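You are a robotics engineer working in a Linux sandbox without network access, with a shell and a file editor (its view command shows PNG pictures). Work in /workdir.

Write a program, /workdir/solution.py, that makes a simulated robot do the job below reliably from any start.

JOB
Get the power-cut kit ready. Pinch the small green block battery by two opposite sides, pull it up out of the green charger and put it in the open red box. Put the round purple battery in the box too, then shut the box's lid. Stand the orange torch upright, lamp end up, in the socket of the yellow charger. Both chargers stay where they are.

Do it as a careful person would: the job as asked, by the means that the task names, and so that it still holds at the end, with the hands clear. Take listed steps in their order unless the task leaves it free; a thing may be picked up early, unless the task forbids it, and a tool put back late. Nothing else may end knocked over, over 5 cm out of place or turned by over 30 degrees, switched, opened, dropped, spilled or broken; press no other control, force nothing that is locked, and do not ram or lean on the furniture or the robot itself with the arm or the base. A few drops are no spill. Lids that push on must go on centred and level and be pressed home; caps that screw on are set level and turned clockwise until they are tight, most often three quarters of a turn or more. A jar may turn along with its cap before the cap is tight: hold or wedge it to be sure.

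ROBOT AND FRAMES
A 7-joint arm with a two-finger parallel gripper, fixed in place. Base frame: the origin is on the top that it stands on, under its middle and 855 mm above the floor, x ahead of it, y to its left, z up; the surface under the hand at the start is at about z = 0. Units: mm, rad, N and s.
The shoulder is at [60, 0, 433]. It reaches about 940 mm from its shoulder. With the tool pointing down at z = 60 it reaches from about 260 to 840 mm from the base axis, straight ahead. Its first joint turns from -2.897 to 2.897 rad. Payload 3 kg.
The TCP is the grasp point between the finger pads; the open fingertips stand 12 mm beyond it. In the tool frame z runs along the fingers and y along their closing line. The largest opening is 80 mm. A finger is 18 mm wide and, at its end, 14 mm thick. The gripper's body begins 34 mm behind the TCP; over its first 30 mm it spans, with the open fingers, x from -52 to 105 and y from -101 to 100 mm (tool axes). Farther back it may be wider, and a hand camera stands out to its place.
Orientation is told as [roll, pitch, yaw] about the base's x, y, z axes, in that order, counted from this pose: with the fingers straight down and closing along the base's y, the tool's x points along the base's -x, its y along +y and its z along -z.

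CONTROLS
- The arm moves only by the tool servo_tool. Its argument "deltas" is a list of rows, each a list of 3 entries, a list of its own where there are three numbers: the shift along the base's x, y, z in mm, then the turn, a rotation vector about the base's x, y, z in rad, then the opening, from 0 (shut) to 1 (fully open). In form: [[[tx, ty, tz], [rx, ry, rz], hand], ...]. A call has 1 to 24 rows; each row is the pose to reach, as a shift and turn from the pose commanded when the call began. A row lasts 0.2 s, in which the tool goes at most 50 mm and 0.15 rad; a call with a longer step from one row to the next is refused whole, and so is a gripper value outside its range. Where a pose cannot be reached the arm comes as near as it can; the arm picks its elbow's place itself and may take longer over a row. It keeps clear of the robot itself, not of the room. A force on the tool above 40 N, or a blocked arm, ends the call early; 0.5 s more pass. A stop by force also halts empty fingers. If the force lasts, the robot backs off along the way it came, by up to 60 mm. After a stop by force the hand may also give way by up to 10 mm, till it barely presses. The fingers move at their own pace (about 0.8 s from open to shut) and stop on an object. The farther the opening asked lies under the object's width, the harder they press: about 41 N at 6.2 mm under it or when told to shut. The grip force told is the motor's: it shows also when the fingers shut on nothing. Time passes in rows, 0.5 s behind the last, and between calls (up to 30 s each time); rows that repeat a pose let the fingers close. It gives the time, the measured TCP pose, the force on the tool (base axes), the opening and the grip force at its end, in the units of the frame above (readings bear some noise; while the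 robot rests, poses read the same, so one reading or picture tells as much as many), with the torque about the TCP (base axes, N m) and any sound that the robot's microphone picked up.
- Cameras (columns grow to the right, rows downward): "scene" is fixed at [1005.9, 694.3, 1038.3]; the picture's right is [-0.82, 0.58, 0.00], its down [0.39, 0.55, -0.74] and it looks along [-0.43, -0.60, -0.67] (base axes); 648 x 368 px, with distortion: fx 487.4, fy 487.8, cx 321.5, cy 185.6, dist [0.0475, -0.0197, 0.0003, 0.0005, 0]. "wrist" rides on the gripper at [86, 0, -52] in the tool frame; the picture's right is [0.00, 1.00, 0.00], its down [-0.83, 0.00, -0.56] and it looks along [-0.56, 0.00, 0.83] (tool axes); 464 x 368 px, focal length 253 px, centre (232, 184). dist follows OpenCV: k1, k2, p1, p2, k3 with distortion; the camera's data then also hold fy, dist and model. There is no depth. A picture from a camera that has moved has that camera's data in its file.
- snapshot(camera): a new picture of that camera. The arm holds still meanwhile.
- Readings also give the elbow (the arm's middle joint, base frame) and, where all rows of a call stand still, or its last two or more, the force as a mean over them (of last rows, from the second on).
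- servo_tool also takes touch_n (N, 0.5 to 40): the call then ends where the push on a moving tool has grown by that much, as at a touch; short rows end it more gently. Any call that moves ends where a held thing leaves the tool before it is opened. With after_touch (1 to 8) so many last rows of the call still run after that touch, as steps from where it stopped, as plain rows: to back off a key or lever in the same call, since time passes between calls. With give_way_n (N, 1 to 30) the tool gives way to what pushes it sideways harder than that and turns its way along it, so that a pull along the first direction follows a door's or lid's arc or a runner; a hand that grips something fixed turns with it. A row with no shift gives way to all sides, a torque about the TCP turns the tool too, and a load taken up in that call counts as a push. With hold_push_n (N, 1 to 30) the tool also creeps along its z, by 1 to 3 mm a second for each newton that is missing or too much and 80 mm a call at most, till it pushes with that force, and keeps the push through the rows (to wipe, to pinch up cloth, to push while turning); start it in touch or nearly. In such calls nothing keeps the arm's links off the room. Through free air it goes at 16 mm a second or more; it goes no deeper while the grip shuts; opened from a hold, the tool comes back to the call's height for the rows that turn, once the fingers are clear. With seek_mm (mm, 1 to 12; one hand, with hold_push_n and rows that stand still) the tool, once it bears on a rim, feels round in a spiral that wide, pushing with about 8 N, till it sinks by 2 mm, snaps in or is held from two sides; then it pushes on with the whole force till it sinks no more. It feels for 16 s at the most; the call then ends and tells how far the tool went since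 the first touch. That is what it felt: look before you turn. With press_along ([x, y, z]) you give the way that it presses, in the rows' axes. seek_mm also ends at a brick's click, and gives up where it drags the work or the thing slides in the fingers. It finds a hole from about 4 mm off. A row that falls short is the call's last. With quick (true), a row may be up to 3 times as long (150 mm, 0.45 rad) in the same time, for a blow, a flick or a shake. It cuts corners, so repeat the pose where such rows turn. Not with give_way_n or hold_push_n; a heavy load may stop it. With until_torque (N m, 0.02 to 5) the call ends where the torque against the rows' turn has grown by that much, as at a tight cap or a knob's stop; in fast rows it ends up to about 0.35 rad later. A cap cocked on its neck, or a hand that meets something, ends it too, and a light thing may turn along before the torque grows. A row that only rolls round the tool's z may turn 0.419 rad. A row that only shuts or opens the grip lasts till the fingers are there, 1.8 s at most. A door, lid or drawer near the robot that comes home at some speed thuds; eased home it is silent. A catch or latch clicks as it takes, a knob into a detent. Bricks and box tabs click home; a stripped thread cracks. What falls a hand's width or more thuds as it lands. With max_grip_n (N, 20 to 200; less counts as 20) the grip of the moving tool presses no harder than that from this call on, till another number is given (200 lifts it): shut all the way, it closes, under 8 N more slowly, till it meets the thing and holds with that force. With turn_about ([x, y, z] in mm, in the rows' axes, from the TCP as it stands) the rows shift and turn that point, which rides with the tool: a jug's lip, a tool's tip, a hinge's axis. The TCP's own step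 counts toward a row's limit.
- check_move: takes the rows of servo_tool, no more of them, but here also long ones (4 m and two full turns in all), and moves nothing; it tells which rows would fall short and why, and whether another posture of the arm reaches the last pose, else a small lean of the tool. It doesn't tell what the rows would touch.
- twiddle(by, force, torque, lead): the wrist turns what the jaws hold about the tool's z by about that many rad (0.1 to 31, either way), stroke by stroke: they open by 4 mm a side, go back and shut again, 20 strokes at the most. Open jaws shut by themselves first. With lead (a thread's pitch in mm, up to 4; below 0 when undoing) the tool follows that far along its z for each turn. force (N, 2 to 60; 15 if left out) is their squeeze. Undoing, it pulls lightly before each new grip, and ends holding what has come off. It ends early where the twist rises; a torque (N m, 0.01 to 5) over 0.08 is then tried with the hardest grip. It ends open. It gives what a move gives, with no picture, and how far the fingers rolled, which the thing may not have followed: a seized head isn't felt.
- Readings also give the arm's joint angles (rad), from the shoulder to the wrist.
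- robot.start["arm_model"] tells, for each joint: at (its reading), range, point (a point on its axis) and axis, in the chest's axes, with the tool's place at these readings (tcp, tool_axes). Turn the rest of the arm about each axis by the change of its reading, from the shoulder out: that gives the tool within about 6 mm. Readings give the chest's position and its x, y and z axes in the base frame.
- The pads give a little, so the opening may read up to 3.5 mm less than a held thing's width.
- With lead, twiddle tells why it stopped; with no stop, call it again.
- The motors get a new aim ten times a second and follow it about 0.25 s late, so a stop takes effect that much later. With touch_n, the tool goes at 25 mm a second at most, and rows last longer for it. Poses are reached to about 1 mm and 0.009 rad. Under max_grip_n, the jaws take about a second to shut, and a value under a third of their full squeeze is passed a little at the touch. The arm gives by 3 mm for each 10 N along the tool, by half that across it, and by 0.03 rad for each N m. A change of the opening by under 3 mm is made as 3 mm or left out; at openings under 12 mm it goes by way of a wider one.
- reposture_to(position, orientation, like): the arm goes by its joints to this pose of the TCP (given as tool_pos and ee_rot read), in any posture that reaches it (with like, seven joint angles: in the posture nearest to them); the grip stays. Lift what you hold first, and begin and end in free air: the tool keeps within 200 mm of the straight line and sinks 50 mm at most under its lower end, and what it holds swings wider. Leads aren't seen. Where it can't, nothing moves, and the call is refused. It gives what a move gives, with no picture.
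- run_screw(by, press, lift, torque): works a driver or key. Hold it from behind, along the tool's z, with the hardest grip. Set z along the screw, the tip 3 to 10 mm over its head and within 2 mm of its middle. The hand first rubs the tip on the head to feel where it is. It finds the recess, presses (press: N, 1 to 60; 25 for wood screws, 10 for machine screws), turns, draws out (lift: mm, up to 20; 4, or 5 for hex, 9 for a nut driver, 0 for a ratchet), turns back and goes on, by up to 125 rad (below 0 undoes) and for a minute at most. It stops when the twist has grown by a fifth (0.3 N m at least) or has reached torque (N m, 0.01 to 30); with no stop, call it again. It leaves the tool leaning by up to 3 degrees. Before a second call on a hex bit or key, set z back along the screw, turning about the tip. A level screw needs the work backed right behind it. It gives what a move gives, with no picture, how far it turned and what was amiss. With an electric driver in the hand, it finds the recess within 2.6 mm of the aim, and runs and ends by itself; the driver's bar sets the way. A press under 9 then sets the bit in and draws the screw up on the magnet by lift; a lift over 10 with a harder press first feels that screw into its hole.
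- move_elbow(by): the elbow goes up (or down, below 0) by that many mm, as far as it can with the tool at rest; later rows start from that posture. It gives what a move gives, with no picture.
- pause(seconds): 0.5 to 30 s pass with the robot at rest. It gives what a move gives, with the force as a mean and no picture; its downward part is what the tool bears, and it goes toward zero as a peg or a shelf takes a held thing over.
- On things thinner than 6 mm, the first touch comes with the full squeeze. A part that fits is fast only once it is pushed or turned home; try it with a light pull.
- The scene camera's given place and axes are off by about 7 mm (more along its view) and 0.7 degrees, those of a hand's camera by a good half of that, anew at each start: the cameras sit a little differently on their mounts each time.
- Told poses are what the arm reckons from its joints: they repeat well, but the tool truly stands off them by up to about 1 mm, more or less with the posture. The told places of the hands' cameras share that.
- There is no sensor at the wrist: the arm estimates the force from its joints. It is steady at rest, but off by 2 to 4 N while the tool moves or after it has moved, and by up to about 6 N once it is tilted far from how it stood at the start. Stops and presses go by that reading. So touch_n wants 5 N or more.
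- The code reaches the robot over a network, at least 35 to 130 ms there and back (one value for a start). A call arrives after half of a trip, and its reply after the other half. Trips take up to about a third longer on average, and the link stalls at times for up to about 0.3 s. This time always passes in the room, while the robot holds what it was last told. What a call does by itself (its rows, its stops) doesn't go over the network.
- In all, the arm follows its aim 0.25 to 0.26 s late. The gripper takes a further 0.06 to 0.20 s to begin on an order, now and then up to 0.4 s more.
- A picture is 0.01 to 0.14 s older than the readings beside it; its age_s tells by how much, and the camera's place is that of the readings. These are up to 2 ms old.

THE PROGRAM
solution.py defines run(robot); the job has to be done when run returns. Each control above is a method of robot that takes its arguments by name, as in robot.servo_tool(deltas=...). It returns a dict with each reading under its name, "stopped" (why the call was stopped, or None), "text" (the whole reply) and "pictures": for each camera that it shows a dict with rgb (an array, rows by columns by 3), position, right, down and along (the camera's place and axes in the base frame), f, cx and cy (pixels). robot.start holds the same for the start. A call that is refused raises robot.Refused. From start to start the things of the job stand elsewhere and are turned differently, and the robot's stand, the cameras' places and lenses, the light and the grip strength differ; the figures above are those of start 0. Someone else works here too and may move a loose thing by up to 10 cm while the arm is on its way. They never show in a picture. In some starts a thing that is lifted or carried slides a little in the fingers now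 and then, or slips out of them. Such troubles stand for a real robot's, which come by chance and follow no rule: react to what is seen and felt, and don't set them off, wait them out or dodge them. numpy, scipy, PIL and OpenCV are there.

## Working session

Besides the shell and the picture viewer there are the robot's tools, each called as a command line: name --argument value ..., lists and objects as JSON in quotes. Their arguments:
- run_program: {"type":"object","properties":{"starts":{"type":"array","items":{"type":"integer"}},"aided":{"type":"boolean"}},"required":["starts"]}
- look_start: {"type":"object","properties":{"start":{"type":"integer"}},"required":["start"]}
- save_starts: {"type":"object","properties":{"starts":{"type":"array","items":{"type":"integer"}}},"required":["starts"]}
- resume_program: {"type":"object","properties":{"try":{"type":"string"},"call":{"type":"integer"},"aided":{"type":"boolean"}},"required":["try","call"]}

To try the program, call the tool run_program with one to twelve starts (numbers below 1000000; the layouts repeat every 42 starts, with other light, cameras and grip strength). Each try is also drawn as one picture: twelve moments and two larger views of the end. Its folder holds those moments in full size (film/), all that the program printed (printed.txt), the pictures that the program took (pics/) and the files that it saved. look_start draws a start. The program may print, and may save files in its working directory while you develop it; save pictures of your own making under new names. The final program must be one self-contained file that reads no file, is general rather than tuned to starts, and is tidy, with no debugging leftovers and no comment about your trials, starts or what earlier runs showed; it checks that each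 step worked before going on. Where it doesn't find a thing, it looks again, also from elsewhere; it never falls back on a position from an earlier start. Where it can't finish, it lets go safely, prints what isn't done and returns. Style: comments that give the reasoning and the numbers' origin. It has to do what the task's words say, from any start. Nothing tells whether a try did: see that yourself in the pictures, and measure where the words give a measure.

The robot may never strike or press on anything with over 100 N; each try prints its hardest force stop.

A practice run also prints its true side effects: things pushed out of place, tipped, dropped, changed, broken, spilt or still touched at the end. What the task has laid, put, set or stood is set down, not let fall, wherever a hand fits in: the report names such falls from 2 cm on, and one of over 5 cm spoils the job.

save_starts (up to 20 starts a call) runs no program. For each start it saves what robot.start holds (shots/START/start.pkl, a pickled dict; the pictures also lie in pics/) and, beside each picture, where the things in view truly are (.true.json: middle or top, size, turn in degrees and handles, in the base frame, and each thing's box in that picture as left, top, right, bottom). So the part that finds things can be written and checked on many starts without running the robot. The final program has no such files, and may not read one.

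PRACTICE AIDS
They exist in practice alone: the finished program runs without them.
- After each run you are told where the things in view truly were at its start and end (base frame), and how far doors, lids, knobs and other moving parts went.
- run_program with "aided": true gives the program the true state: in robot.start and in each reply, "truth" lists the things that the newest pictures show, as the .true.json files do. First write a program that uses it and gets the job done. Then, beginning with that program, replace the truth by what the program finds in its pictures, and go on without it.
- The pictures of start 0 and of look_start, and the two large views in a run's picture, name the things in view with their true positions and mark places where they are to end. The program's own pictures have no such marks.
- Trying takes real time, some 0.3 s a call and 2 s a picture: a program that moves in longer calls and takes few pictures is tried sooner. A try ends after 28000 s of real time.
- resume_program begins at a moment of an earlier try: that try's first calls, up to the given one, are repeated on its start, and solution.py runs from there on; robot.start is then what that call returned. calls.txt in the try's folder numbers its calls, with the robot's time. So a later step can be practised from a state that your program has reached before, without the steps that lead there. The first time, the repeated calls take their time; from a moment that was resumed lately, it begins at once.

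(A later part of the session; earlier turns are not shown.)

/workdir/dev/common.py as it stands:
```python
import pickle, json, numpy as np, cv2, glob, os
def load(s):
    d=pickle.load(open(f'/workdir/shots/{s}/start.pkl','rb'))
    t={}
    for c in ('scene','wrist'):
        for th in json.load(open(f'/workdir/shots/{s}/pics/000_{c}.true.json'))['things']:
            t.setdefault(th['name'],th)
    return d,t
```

```bash
cd /workdir; cat src/p0_head.py src/p1_shapes.py
```

```text
"""Get the power-cut kit ready: both batteries into the box, lid shut, torch into its charger.

Each thing is found by fitting its known shape to its coloured outline in the pictures. Every move
is first traced with a model of the arm against the things and the room, since the arm does not
keep clear of them by itself. Each step looks, acts and checks, and begins anew if the check fails.

Lengths are in mm, angles in rad. A tool pose is (x, y, z, roll, pitch, yaw) as the robot reads it,
with the yaw unwrapped, so that a straight line between two poses respects the last joint's range.
"""
import itertools

import cv2
import numpy as np
from scipy.ndimage import map_coordinates
from scipy.optimize import least_squares
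from scipy.spatial.transform import Rotation

PI = np.pi
UP = np.array([0.0, 0.0, 1.0])


def turn(axis, angle):
    """Rotation matrix about axis 0, 1 or 2; an array of angles gives an array of matrices."""
    cos, sin = np.cos(angle), np.sin(angle)
    i, j = (axis + 1) % 3, (axis + 2) % 3
    matrix = np.zeros(np.shape(angle) + (3, 3))
    matrix[..., axis, axis] = 1
    matrix[..., i, i] = matrix[..., j, j] = cos
    matrix[..., j, i], matrix[..., i, j] = sin, -sin
    return matrix


def heading(angle):
    return np.array([np.cos(angle), np.sin(angle), 0.0])


def wrap(angle):
    return (angle + PI) % (2 * PI) - PI


def placed(points, x, y, yaw, z=0.0):
    return np.asarray(points, float) @ turn(2, yaw).T + [x, y, z]


def local(points, x, y, yaw):
    return (np.asarray(points, float) - [x, y, 0]) @ turn(2, yaw)


# ------------------------------------------------------------------------------------ shapes
# Sizes are measured on the things in close-up pictures, and by touch.

BOX_FLOOR = 4.5            # top of the box's floor
HINGE = np.array([0.0, 71.0, 45.0])  # in the box's frame: x along the hinge, y toward it
LID_TOP = 30.0             # the lid's outer face above the hinge; shut, it lies at z = 75
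SOCKET_FLOOR = 13.0        # of both chargers
SOCKET_RIM = 34.0
CHARGER_SPACING = 240.0    # from the green charger's slot to the yellow one's socket


def lathe(*profile):
    """Corner points of a body of revolution about z, from (radius, z) pairs."""
    angles = np.arange(24) * PI / 12
    return np.vstack([np.c_[r * np.cos(angles), r * np.sin(angles), np.full(24, z)]
                      for r, z in profile])


def slab(half_x, y0, y1, corner, *levels):
    """Corner points of a block with round corners, from (z, inset) pairs."""
    centres = [(half_x - corner, y1 - corner), (corner - half_x, y1 - corner),
               (corner - half_x, y0 + corner), (half_x - corner, y0 + corner)]
    return np.array([np.array([x, y, z]) + (corner - inset) * heading((k + step / 4) * PI / 2)
                     for k, (x, y) in enumerate(centres)
                     for z, inset in levels for step in range(5)])


class Solid:
    """An obstacle: the box from `low` to `high`, its x-y section grown by `radius`."""

    def __init__(self, name, low, high, radius=0.0, margin=6.0):
        self.name, self.radius, self.margin = name, radius, margin
        self.centre, self.half = np.add(high, low) / 2, np.subtract(high, low) / 2
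        self.axes = np.eye(3)

    def moved(self, axes, shift, doubt=0.0):
        solid = Solid(self.name, -self.half, self.half, self.radius, self.margin + doubt)
        solid.centre, solid.axes = axes @ self.centre + shift, axes @ self.axes
        return solid


class Shape:
    """A thing in its own frame: convex parts of its colour, parts of another colour that may
    cover them, solids to keep clear of, and balls (z, radius) that enclose it when carried."""

    def __init__(self, colour, parts, solids, covers=(), balls=()):
        self.colour, self.parts, self.solids = colour, parts, solids
        self.covers, self.balls = covers, balls


class Stance:
    """A way for a shape to rest: tipped by `axes` and shifted by `shift`. `turns` is how many yaws
    are tried to find it, 0 where yaw makes no difference. `grips` lists how it can be pinched."""

    def __init__(self, name, shape, turns, axes=np.eye(3), shift=(0, 0, 0), grips=()):
        self.name, self.shape, self.turns, self.grips = name, shape, turns, grips
        self.axes, self.shift = axes, np.array(shift, float)


class Grip:
    """A pinch across `width`, with the hand turned by `yaw` from the thing's yaw and at `along` on
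    its x axis. The thing's top is at `top`, and stands out by `reach` toward the palm's sides."""

    def __init__(self, yaw, width, top, reach, along=0.0):
        self.yaw, self.width, self.top, self.reach, self.along = yaw, width, top, reach, along


class Thing:
    """A thing as last seen: its stance and place, the level it rests on and the place's doubt."""

    def __init__(self, stance, x, y, yaw, floor=0.0, doubt=2.0):
        self.stance, self.shape = stance, stance.shape
        self.x, self.y, self.yaw, self.floor, self.doubt = x, y, yaw, floor, doubt
        self.place = np.array([x, y, floor])
        self.axes = turn(2, yaw) @ stance.axes
        self.origin = placed(stance.shift, x, y, yaw, floor)

    def at(self, point):
        """A point of the thing's level frame, in the base frame."""
        return placed(point, self.x, self.y, self.yaw, self.floor)

    def parts(self):
        return [part @ self.axes.T + self.origin for part in self.shape.parts]

    def covers(self):
        return [part @ self.axes.T + self.origin for part in self.shape.covers]

    def solids(self):
        return [solid.moved(self.axes, self.origin, self.doubt) for solid in self.shape.solids]


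def box_shape(lid_angle):
    """The lunch box, 210 x 138 x 43, with its lid open by that angle. Both halves are hollow."""
    def walls(name, y, z0, z1, margin):
        return [Solid(name, (x0, y + y0, z0), (x1, y + y1, z1), margin=margin)
                for x0, x1, y0, y1 in ((-105, 105, -72, -65), (-105, 105, 65, 69),
                                       (-105, -101, -69, 69), (101, 105, -69, 69))]

    swing = turn(0, -lid_angle)
    lid = slab(105, -140, -2, 25, (2, 0), (21, 1), (LID_TOP, 12)) @ swing.T + HINGE
    lid_solids = walls("lid", -73, 0, LID_TOP, 8)
    lid_solids.append(Solid("lid", (-105, -140, 22), (105, 0, LID_TOP), margin=8))
    return Shape("red", [slab(105, -69, 69, 25, (0, 6), (43, 0)), lid],
                 walls("box", 0, 0, 44, 3) + [solid.moved(swing, HINGE) for solid in lid_solids])


def charger_shape(colour, half_x, half_y, extra=()):
    """A socket round the origin and, toward +y and away from the wall, a lower panel with lamps."""
    socket = slab(half_x, -half_y, half_y, 1.5, (0, 0), (SOCKET_RIM, 0))
    panel = slab(29.5, half_y + 1, half_y + 34, 2.5, (0, 0), (21.5, 0))
    return Shape(colour, [socket, panel, *extra],
                 [Solid(colour, part.min(0), part.max(0)) for part in (socket, panel)])


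BLOCK = Shape("green", [slab(13, -8.5, 8.5, 1.5, (-24.5, 0), (21, 0))],
              [Solid("block", (-13, -8.5, -24.5), (13, 8.5, 24.5), margin=4)],
              balls=[(-13, 18), (10, 18)])
CELL = Shape("purple", [lathe((16, -29.5), (16, 12))],
             [Solid("cell", (0, 0, -29.5), (0, 0, 29.5), 16, margin=4)],
             covers=[lathe((16, 12), (16, 28))], balls=[(-16, 19), (0, 18), (16, 19)])
TORCH = Shape("orange", [lathe((14, 0), (16, 2), (16, 124))],
              [Solid("torch", (0, 0, 0), (0, 0, 124), 18, margin=14),
               Solid("torch", (0, 0, 124), (0, 0, 172), 26, margin=14)],
              covers=[lathe((16, 124), (26, 151), (26, 172))],
              balls=[(11, 19), (38, 19), (66, 19), (94, 19), (122, 22), (152, 30)])
LAMPS = {"green": [(-6.9, 33.2, 23.5), (6.9, 33.2, 23.5)],
         "yellow": [(-6.9, 41.6, 23.5), (6.9, 41.6, 23.5)]}

ALL_ROUND = np.arange(24) * PI / 12


def both_ways(yaw, *sizes):
    return [Grip(yaw, *sizes), Grip(yaw + PI, *sizes)]


LAID = turn(1, PI / 2)  # the own z axis along x
BLOCK_UP = Stance("standing", BLOCK, 4, shift=(0, 0, 24.5),
                  grips=both_ways(PI / 2, 26, 49, 8.5) + both_ways(0, 17, 49, 13))
TORCH_UP = Stance("standing", TORCH, 0, grips=[Grip(yaw, 52, 172, 26) for yaw in ALL_ROUND])
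STANCES = {
    "green": [Stance("loaded", charger_shape("green", 24.7, 20.2, [
        BLOCK.parts[0] + (24.5 + SOCKET_FLOOR) * UP]), 8)],
    "yellow": [Stance("empty", charger_shape("yellow", 28.5, 28.5), 8)],
    # The lid's weight holds it open down to about 72 degrees; below that it swings shut.
    "box": [Stance("open", box_shape(np.radians(105)), 16), Stance("down", box_shape(0), 16),
            Stance("raised", box_shape(np.radians(85)), 16)],
    "block": [BLOCK_UP,
              Stance("flat", BLOCK, 6, LAID @ turn(2, PI / 2), (0, 0, 8.5),
                     both_ways(0, 26, 17, 24.5) + both_ways(PI / 2, 49, 17, 13)),
              Stance("on edge", BLOCK, 6, LAID, (0, 0, 13), both_ways(0, 17, 26, 24.5))],
    "cell": [Stance("lying", CELL, 12, LAID, (0, 0, 16), both_ways(0, 32, 32, 29.5))]
            + [Stance("standing", CELL, 0, axes, (0, 0, 29.5),
                      [Grip(yaw, 32, 59, 16) for yaw in ALL_ROUND])
               for axes in (np.eye(3), turn(0, PI))],
    # Lying, the torch rests on its foot and its head's rim, 10 mm wider and 151 mm farther along.
    "torch": [TORCH_UP, Stance("lying", TORCH, 16, turn(1, PI / 2 - 10 / 151), (-86, 0, 16),
                               both_ways(0, 32, 38, 30, 10))],
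}
```

```bash
cd /workdir; cat src/p2_vision.py; cat dev/t_find.py
```

```text
# ---------------------------------------------------------------------------------- pictures

def colour_masks(rgb):
    """Masks by hue (degrees), saturation and value. The wood has hue 24..30 and saturation under
    0.8. Orange and yellow both redden in shade, so the line between them goes with the value."""
    hsv = cv2.cvtColor(cv2.GaussianBlur(rgb.astype(np.float32) / 255, (0, 0), 0.7),
                       cv2.COLOR_RGB2HSV)
    hue, sat, val = (hsv[..., 0] + 120) % 360 - 120, hsv[..., 1], hsv[..., 2]
    below_yellow = hue < 14 + 17 * val
    masks = {
        "red": (hue > -9) & (hue < 9.5) & (sat > 0.42) & (val > 0.03),
        "orange": (hue > 8) & below_yellow & (sat > 0.79) & (val > 0.2)
                  & ((hue < 22) | (val > 0.6)),
        "yellow": ~below_yellow & (hue < 58) & (val > 0.22)
                  & ((sat > 0.9) | ((hue > 35) & (sat > 0.6))),
        "purple": (hue > -85) & (hue < -9) & (sat > 0.28) & (val > 0.04),
        "green": (hue > 70) & (hue < 150) & (sat > 0.25) & (val > 0.035),
    }
    # The torch's shaded foot reads as red: a warm patch that is mostly orange is all orange.
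    warm = masks["red"] | masks["orange"]
    count, labels = cv2.connectedComponents(warm.astype(np.uint8))
    orange = np.bincount(labels[masks["orange"]], minlength=count) > np.bincount(labels.ravel()) / 2
    masks["orange"] |= orange[labels]
    masks["red"] &= ~orange[labels]
    speck = np.ones((3, 3), np.uint8)
    return {name: cv2.morphologyEx(mask.astype(np.uint8), cv2.MORPH_OPEN, speck)
            for name, mask in masks.items()}


class View:
    """A picture and its camera. `mount` is the camera's error on its mount: a shift and a rotation
    vector in the camera's own axes, shared by all pictures of that camera."""

    def __init__(self, picture, mount, doubt):
        self.mount, self.doubt = mount, doubt
        self.focal = np.array([picture["f"], picture.get("fy", picture["f"])])
        self.centre = np.array([picture["cx"], picture["cy"]]) - 0.5  # to pixel indices
        self.rgb = np.ascontiguousarray(picture["rgb"])
        if "dist" in picture:
            lens = np.array([[self.focal[0], 0, self.centre[0]],
                             [0, self.focal[1], self.centre[1]], [0, 0, 1]])
            self.rgb = cv2.undistort(self.rgb, lens, np.asarray(picture["dist"], float))
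        self.size = np.array(self.rgb.shape[1::-1])
        self.told_place = np.asarray(picture["position"], float)
        self.told_axes = np.array([picture["right"], picture["down"], picture["along"]], float).T
        self.masks = colour_masks(self.rgb)

    def frame(self):
        return (self.told_place + self.told_axes @ self.mount[:3],
                self.told_axes @ cv2.Rodrigues(self.mount[3:])[0])

    def project(self, points):
        place, axes = self.frame()
        seen = (np.asarray(points, float) - place) @ axes
        return self.centre + self.focal * seen[..., :2] / np.maximum(seen[..., 2:], 10)

    def on_level(self, pixel, z):
        """Where a pixel's ray meets the level z, or None if it does not point down."""
        place, axes = self.frame()
        ray = axes @ np.append((np.asarray(pixel) - self.centre) / self.focal, 1)
        return place + ray * (z - place[2]) / ray[2] if ray[2] < -0.1 else None

    def shows(self, pixels, border=3):
        return ((pixels >= border) & (pixels < self.size - 1 - border)).all(-1)

    def blobs(self, colour, without=()):
        """The patches of a colour outside the parts `without`, largest first. A gap of a few
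        pixels, as a highlight makes, does not split a patch."""
        gap = np.ones((5, 5), np.uint8)
        mask = self.masks[colour] & (1 - cv2.dilate(self.paint(without), gap))
        count, labels = cv2.connectedComponents(cv2.dilate(mask, gap))
        areas = np.bincount(labels[mask > 0], minlength=count)
        return [((labels == k) & (mask > 0)).astype(np.uint8)
                for k in np.argsort(-areas)[:25] if areas[k] >= 20]

    def outline(self, blob, most=160):
        """Points of a blob's outer edge, each moved along its normal to where the colour is half
        way from inside to outside, which is good to a fraction of a pixel."""
        blob = cv2.morphologyEx(blob, cv2.MORPH_CLOSE, np.ones((3, 3), np.uint8))
        edge = np.vstack(cv2.findContours(blob, cv2.RETR_EXTERNAL, cv2.CHAIN_APPROX_NONE)[0])[:, 0]
        edge = edge[self.shows(edge)]
        edge = edge[::len(edge) // most + 1]
        soft = cv2.GaussianBlur(blob.astype(np.float32), (0, 0), 1.5)
        x, y = edge.T
        out = np.stack([soft[y, x - 1] - soft[y, x + 1], soft[y - 1, x] - soft[y + 1, x]], 1)
        out /= np.linalg.norm(out, axis=1, keepdims=True) + 1e-9
        across = edge[:, None] + out[:, None] * np.linspace(-2, 3, 11)[:, None]
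        colours = np.stack([map_coordinates(self.rgb[..., k], [across[..., 1], across[..., 0]],
                                            float, order=1, mode="nearest") for k in range(3)], -1)
        step = colours[:, :1] - colours[:, -1:]
        inside = ((colours - colours[:, -1:]) * step).sum(-1) / ((step ** 2).sum(-1) + 1)
        return edge + out * (-2.25 + 0.5 * np.clip(inside, 0, 1).sum(1))[:, None]

    def hull(self, points):
        pixels = self.project(points)
        return pixels[cv2.convexHull(pixels.astype(np.float32), returnPoints=False)[:, 0]]

    def distance(self, pixels, parts):
        """Signed distance in px from pixels to the silhouette of convex parts, below 0 inside."""
        nearest = np.full(len(pixels), 1e3)
        for part in parts:
            hull = self.hull(part)
            side = np.roll(hull, -1, 0) - hull
            out = side[:, ::-1] * [1, -1] / (np.linalg.norm(side, axis=1, keepdims=True) + 1e-9)
            nearest = np.minimum(nearest, (pixels @ out.T - (hull * out).sum(1)).max(1))
        return nearest

    def paint(self, parts):
        mask = np.zeros(self.rgb.shape[:2], np.uint8)
        for part in parts:
            corners = np.clip(self.hull(part), -2e4, 2e4)
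            cv2.fillConvexPoly(mask, np.round(corners * 8).astype(np.int32), 1, shift=3)
        return mask

    def hiding(self, parts, covers):
        """Those covers that lie before the coloured part."""
        place = self.frame()[0]
        return [cover for cover in covers if np.linalg.norm(cover.mean(0) - place)
                < np.linalg.norm(parts[0].mean(0) - place)]

    def misfit(self, edge, parts, covers):
        """How far outline points lie off what shows of the coloured parts, in px."""
        return np.maximum(self.distance(edge, parts),
                          -self.distance(edge, self.hiding(parts, covers)))

    def silhouette(self, thing):
        parts = thing.parts()
        return self.paint(parts) & (1 - self.paint(self.hiding(parts, thing.covers())))

    def lamps(self, name, charger):
        """Pixels of a charger's two lamps, which burn out to white in a green glow, or None."""
        expected = self.project(charger.at(LAMPS[name]))
        spacing = np.linalg.norm(expected[1] - expected[0])
        if spacing < 8 or not self.shows(expected, spacing).all():
            return None
        corner = np.maximum(expected.mean(0) - 2 * spacing, 0).astype(int)
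        patch = self.rgb[corner[1]:, corner[0]:][:int(4 * spacing), :int(4 * spacing)].astype(float)
        white = np.clip(patch.min(2) - 90, 0, 90) * (patch[..., 1] >= patch[..., 0] - 5)
        count, labels = cv2.connectedComponents((white > 0).astype(np.uint8))
        if count < 2:
            return None
        mass = np.bincount(labels.ravel(), white.ravel())
        rows, columns = np.nonzero((mass > 0.4 * mass.max())[labels])
        weight, pixels = white[rows, columns], np.c_[columns, rows] + corner
        side = (pixels - np.average(pixels, 0, weight)) @ (expected[1] - expected[0]) > 0
        if side.all() or not side.any():
            return None
        seen = np.array([np.average(pixels[half], 0, weight[half]) for half in (~side, side)])
        whole = np.linalg.norm(seen[1] - seen[0] - expected[1] + expected[0]) < 0.15 * spacing
        return seen if whole else None


def settle(misfit, guess, spread, scales=(8, 5, 3, 2, 1.4, 1, 0.8, 0.8)):
    """Robust least squares about a guess with the given spread. The scale of what still counts as
    an inlier shrinks from round to round; points inside a silhouette, which shade and things in
    front produce, are given up sooner than points outside."""
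    guess, spread = np.asarray(guess, float), np.asarray(spread, float)
    change = np.zeros(len(guess))
    for scale in scales:
        values = guess + change * spread
        off = misfit(values)
        slopes = np.stack([misfit(values + step) - off for step in np.diag(spread) / 200], 1) * 200
        weights = 1 / (1 + (off / np.where(off > 0, 1.5 * scale, scale)) ** 2)
        change -= np.linalg.solve((slopes.T * weights) @ slopes + np.eye(len(guess)),
                                  (slopes.T * weights) @ off + change)
    return guess + change * spread


def overlap(blob, silhouette):
    """Shares of the blob that the silhouette explains, and of the silhouette that it fills."""
    common = np.count_nonzero(blob & silhouette)
    return common / np.count_nonzero(blob), common / max(np.count_nonzero(silhouette), 1)


def fit(view, blob, edge, guess):
    """A thing fitted to a blob from a guess, and a score up to 1 that is 0 for a poor fit."""
    def misfit(values):
        thing = Thing(guess.stance, *values, guess.floor)
        return view.misfit(edge, thing.parts(), thing.covers())

    values = settle(misfit, [guess.x, guess.y, guess.yaw], [20, 20, 0.4])
    thing = Thing(guess.stance, *values[:2], values[2] if guess.stance.turns else 0.0, guess.floor)
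    explained, filled = overlap(blob, view.silhouette(thing))
    on_edge = np.mean(np.abs(misfit(values)) < 1.5)
    in_view = view.shows(view.project(np.vstack(thing.parts()))).mean()
    if explained < 0.85 or filled < 0.5 or on_edge < 0.5 or in_view < 0.45:
        return thing, 0.0
    # A pixel's size at the thing, more for what is hidden or cut off, and the mount's own doubt.
    pixel = np.linalg.norm(thing.place - view.told_place) / view.focal[0]
    thing.doubt = view.doubt + pixel * (1 + 6 * max(0.0, 0.85 - filled * in_view))
    return thing, explained * filled ** 0.5 * on_edge


def guesses(view, blob, stance, floor, possible):
    """(overlap, thing) for each yaw of a stance, set so that its silhouette centres on the blob."""
    centre = np.argwhere(blob).mean(0)[::-1]
    level = np.vstack(Thing(stance, 0, 0, 0, floor).parts())[:, 2].mean()
    spot = view.on_level(centre, level)
    if spot is None or not possible(spot):
        return
    for yaw in np.arange(max(stance.turns, 1)) * 2 * PI / max(stance.turns, 1):
        if stance.shape is BLOCK:
            yaw /= 2  # half a turn leaves it the same
        place = spot
        for _ in range(2):
            moments = cv2.moments(view.silhouette(Thing(stance, *place[:2], yaw, floor)), True)
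            if not 0.8 < moments["m00"] / np.count_nonzero(blob) * 1.5 < 6:
                return
            drawn = view.on_level(np.array([moments["m10"], moments["m01"]]) / moments["m00"], level)
            if drawn is None:
                return
            place = place + spot - drawn
        thing = Thing(stance, *place[:2], yaw, floor)
        yield np.prod(overlap(blob, view.silhouette(thing))), thing


def find(view, stances, known, possible, floor=0.0, without=()):
    """The best fit in a picture of a thing in any of its stances at a possible place, or None.
    Where it still fits well at its known place, nothing else is tried."""
    best, best_score = None, 0.0
    for blob in view.blobs(stances[0].shape.colour, without):
        if known and overlap(blob, view.silhouette(known))[0] > 0.5:
            thing, score = fit(view, blob, view.outline(blob), known)
            if score > 0.75:
                return thing
            if score > best_score:
                best, best_score = thing, score
        tries = sorted((guess for stance in stances
                        for guess in guesses(view, blob, stance, floor, possible)),
                       key=lambda guess: -guess[0])
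        for share, guess in tries[:5]:
            if share > 0.25:
                thing, score = fit(view, blob, view.outline(blob), guess)
                if score > best_score and possible(thing.place):
                    best, best_score = thing, score
    return best

from common import *
import time,sys
exec(''.join(open(f'../src/{n}.py').read() for n in('p0_head','p1_shapes','p2_vision')))
def truth_of(t):
    g=t['charged spare battery'];y=t['torch charger cradle'];T=t['orange torch'];D=t['torch battery'];B=t['lunch box']
    r=np.radians
    return {'green':(*g['centre'][:2],r(g['yaw'])+PI),'yellow':(*y['top'][:2],r(y['yaw'])+PI),'torch':(*T['centre'][:2],0),'cell':(*D['centre'][:2],r(D['yaw'])+PI/2),'box':(*B['centre'][:2],r(B['yaw']))}
if __name__=='__main__':
  for s in range(46):
    d,t=load(s);tr=truth_of(t);line=f'{s:2d}'
    for cam in('scene','wrist'):
        t0=time.time();v=View(d['pictures'][cam],np.zeros(6),5)
        for n in tr:
            f=find(v,STANCES[n],None,lambda p:250<np.hypot(p[0]-60,p[1])<980)
            if f is None: line+=f' {n[0]}:   --   '
            else: line+=f' {n[0]}:{np.hypot(f.x-tr[n][0],f.y-tr[n][1]):3.0f}/{np.degrees(wrap(f.yaw-tr[n][2])):4.0f}'+('' if f.stance is STANCES[n][0] else '!')
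        line+=f' {time.time()-t0:.1f}s |'
    print(line)
```

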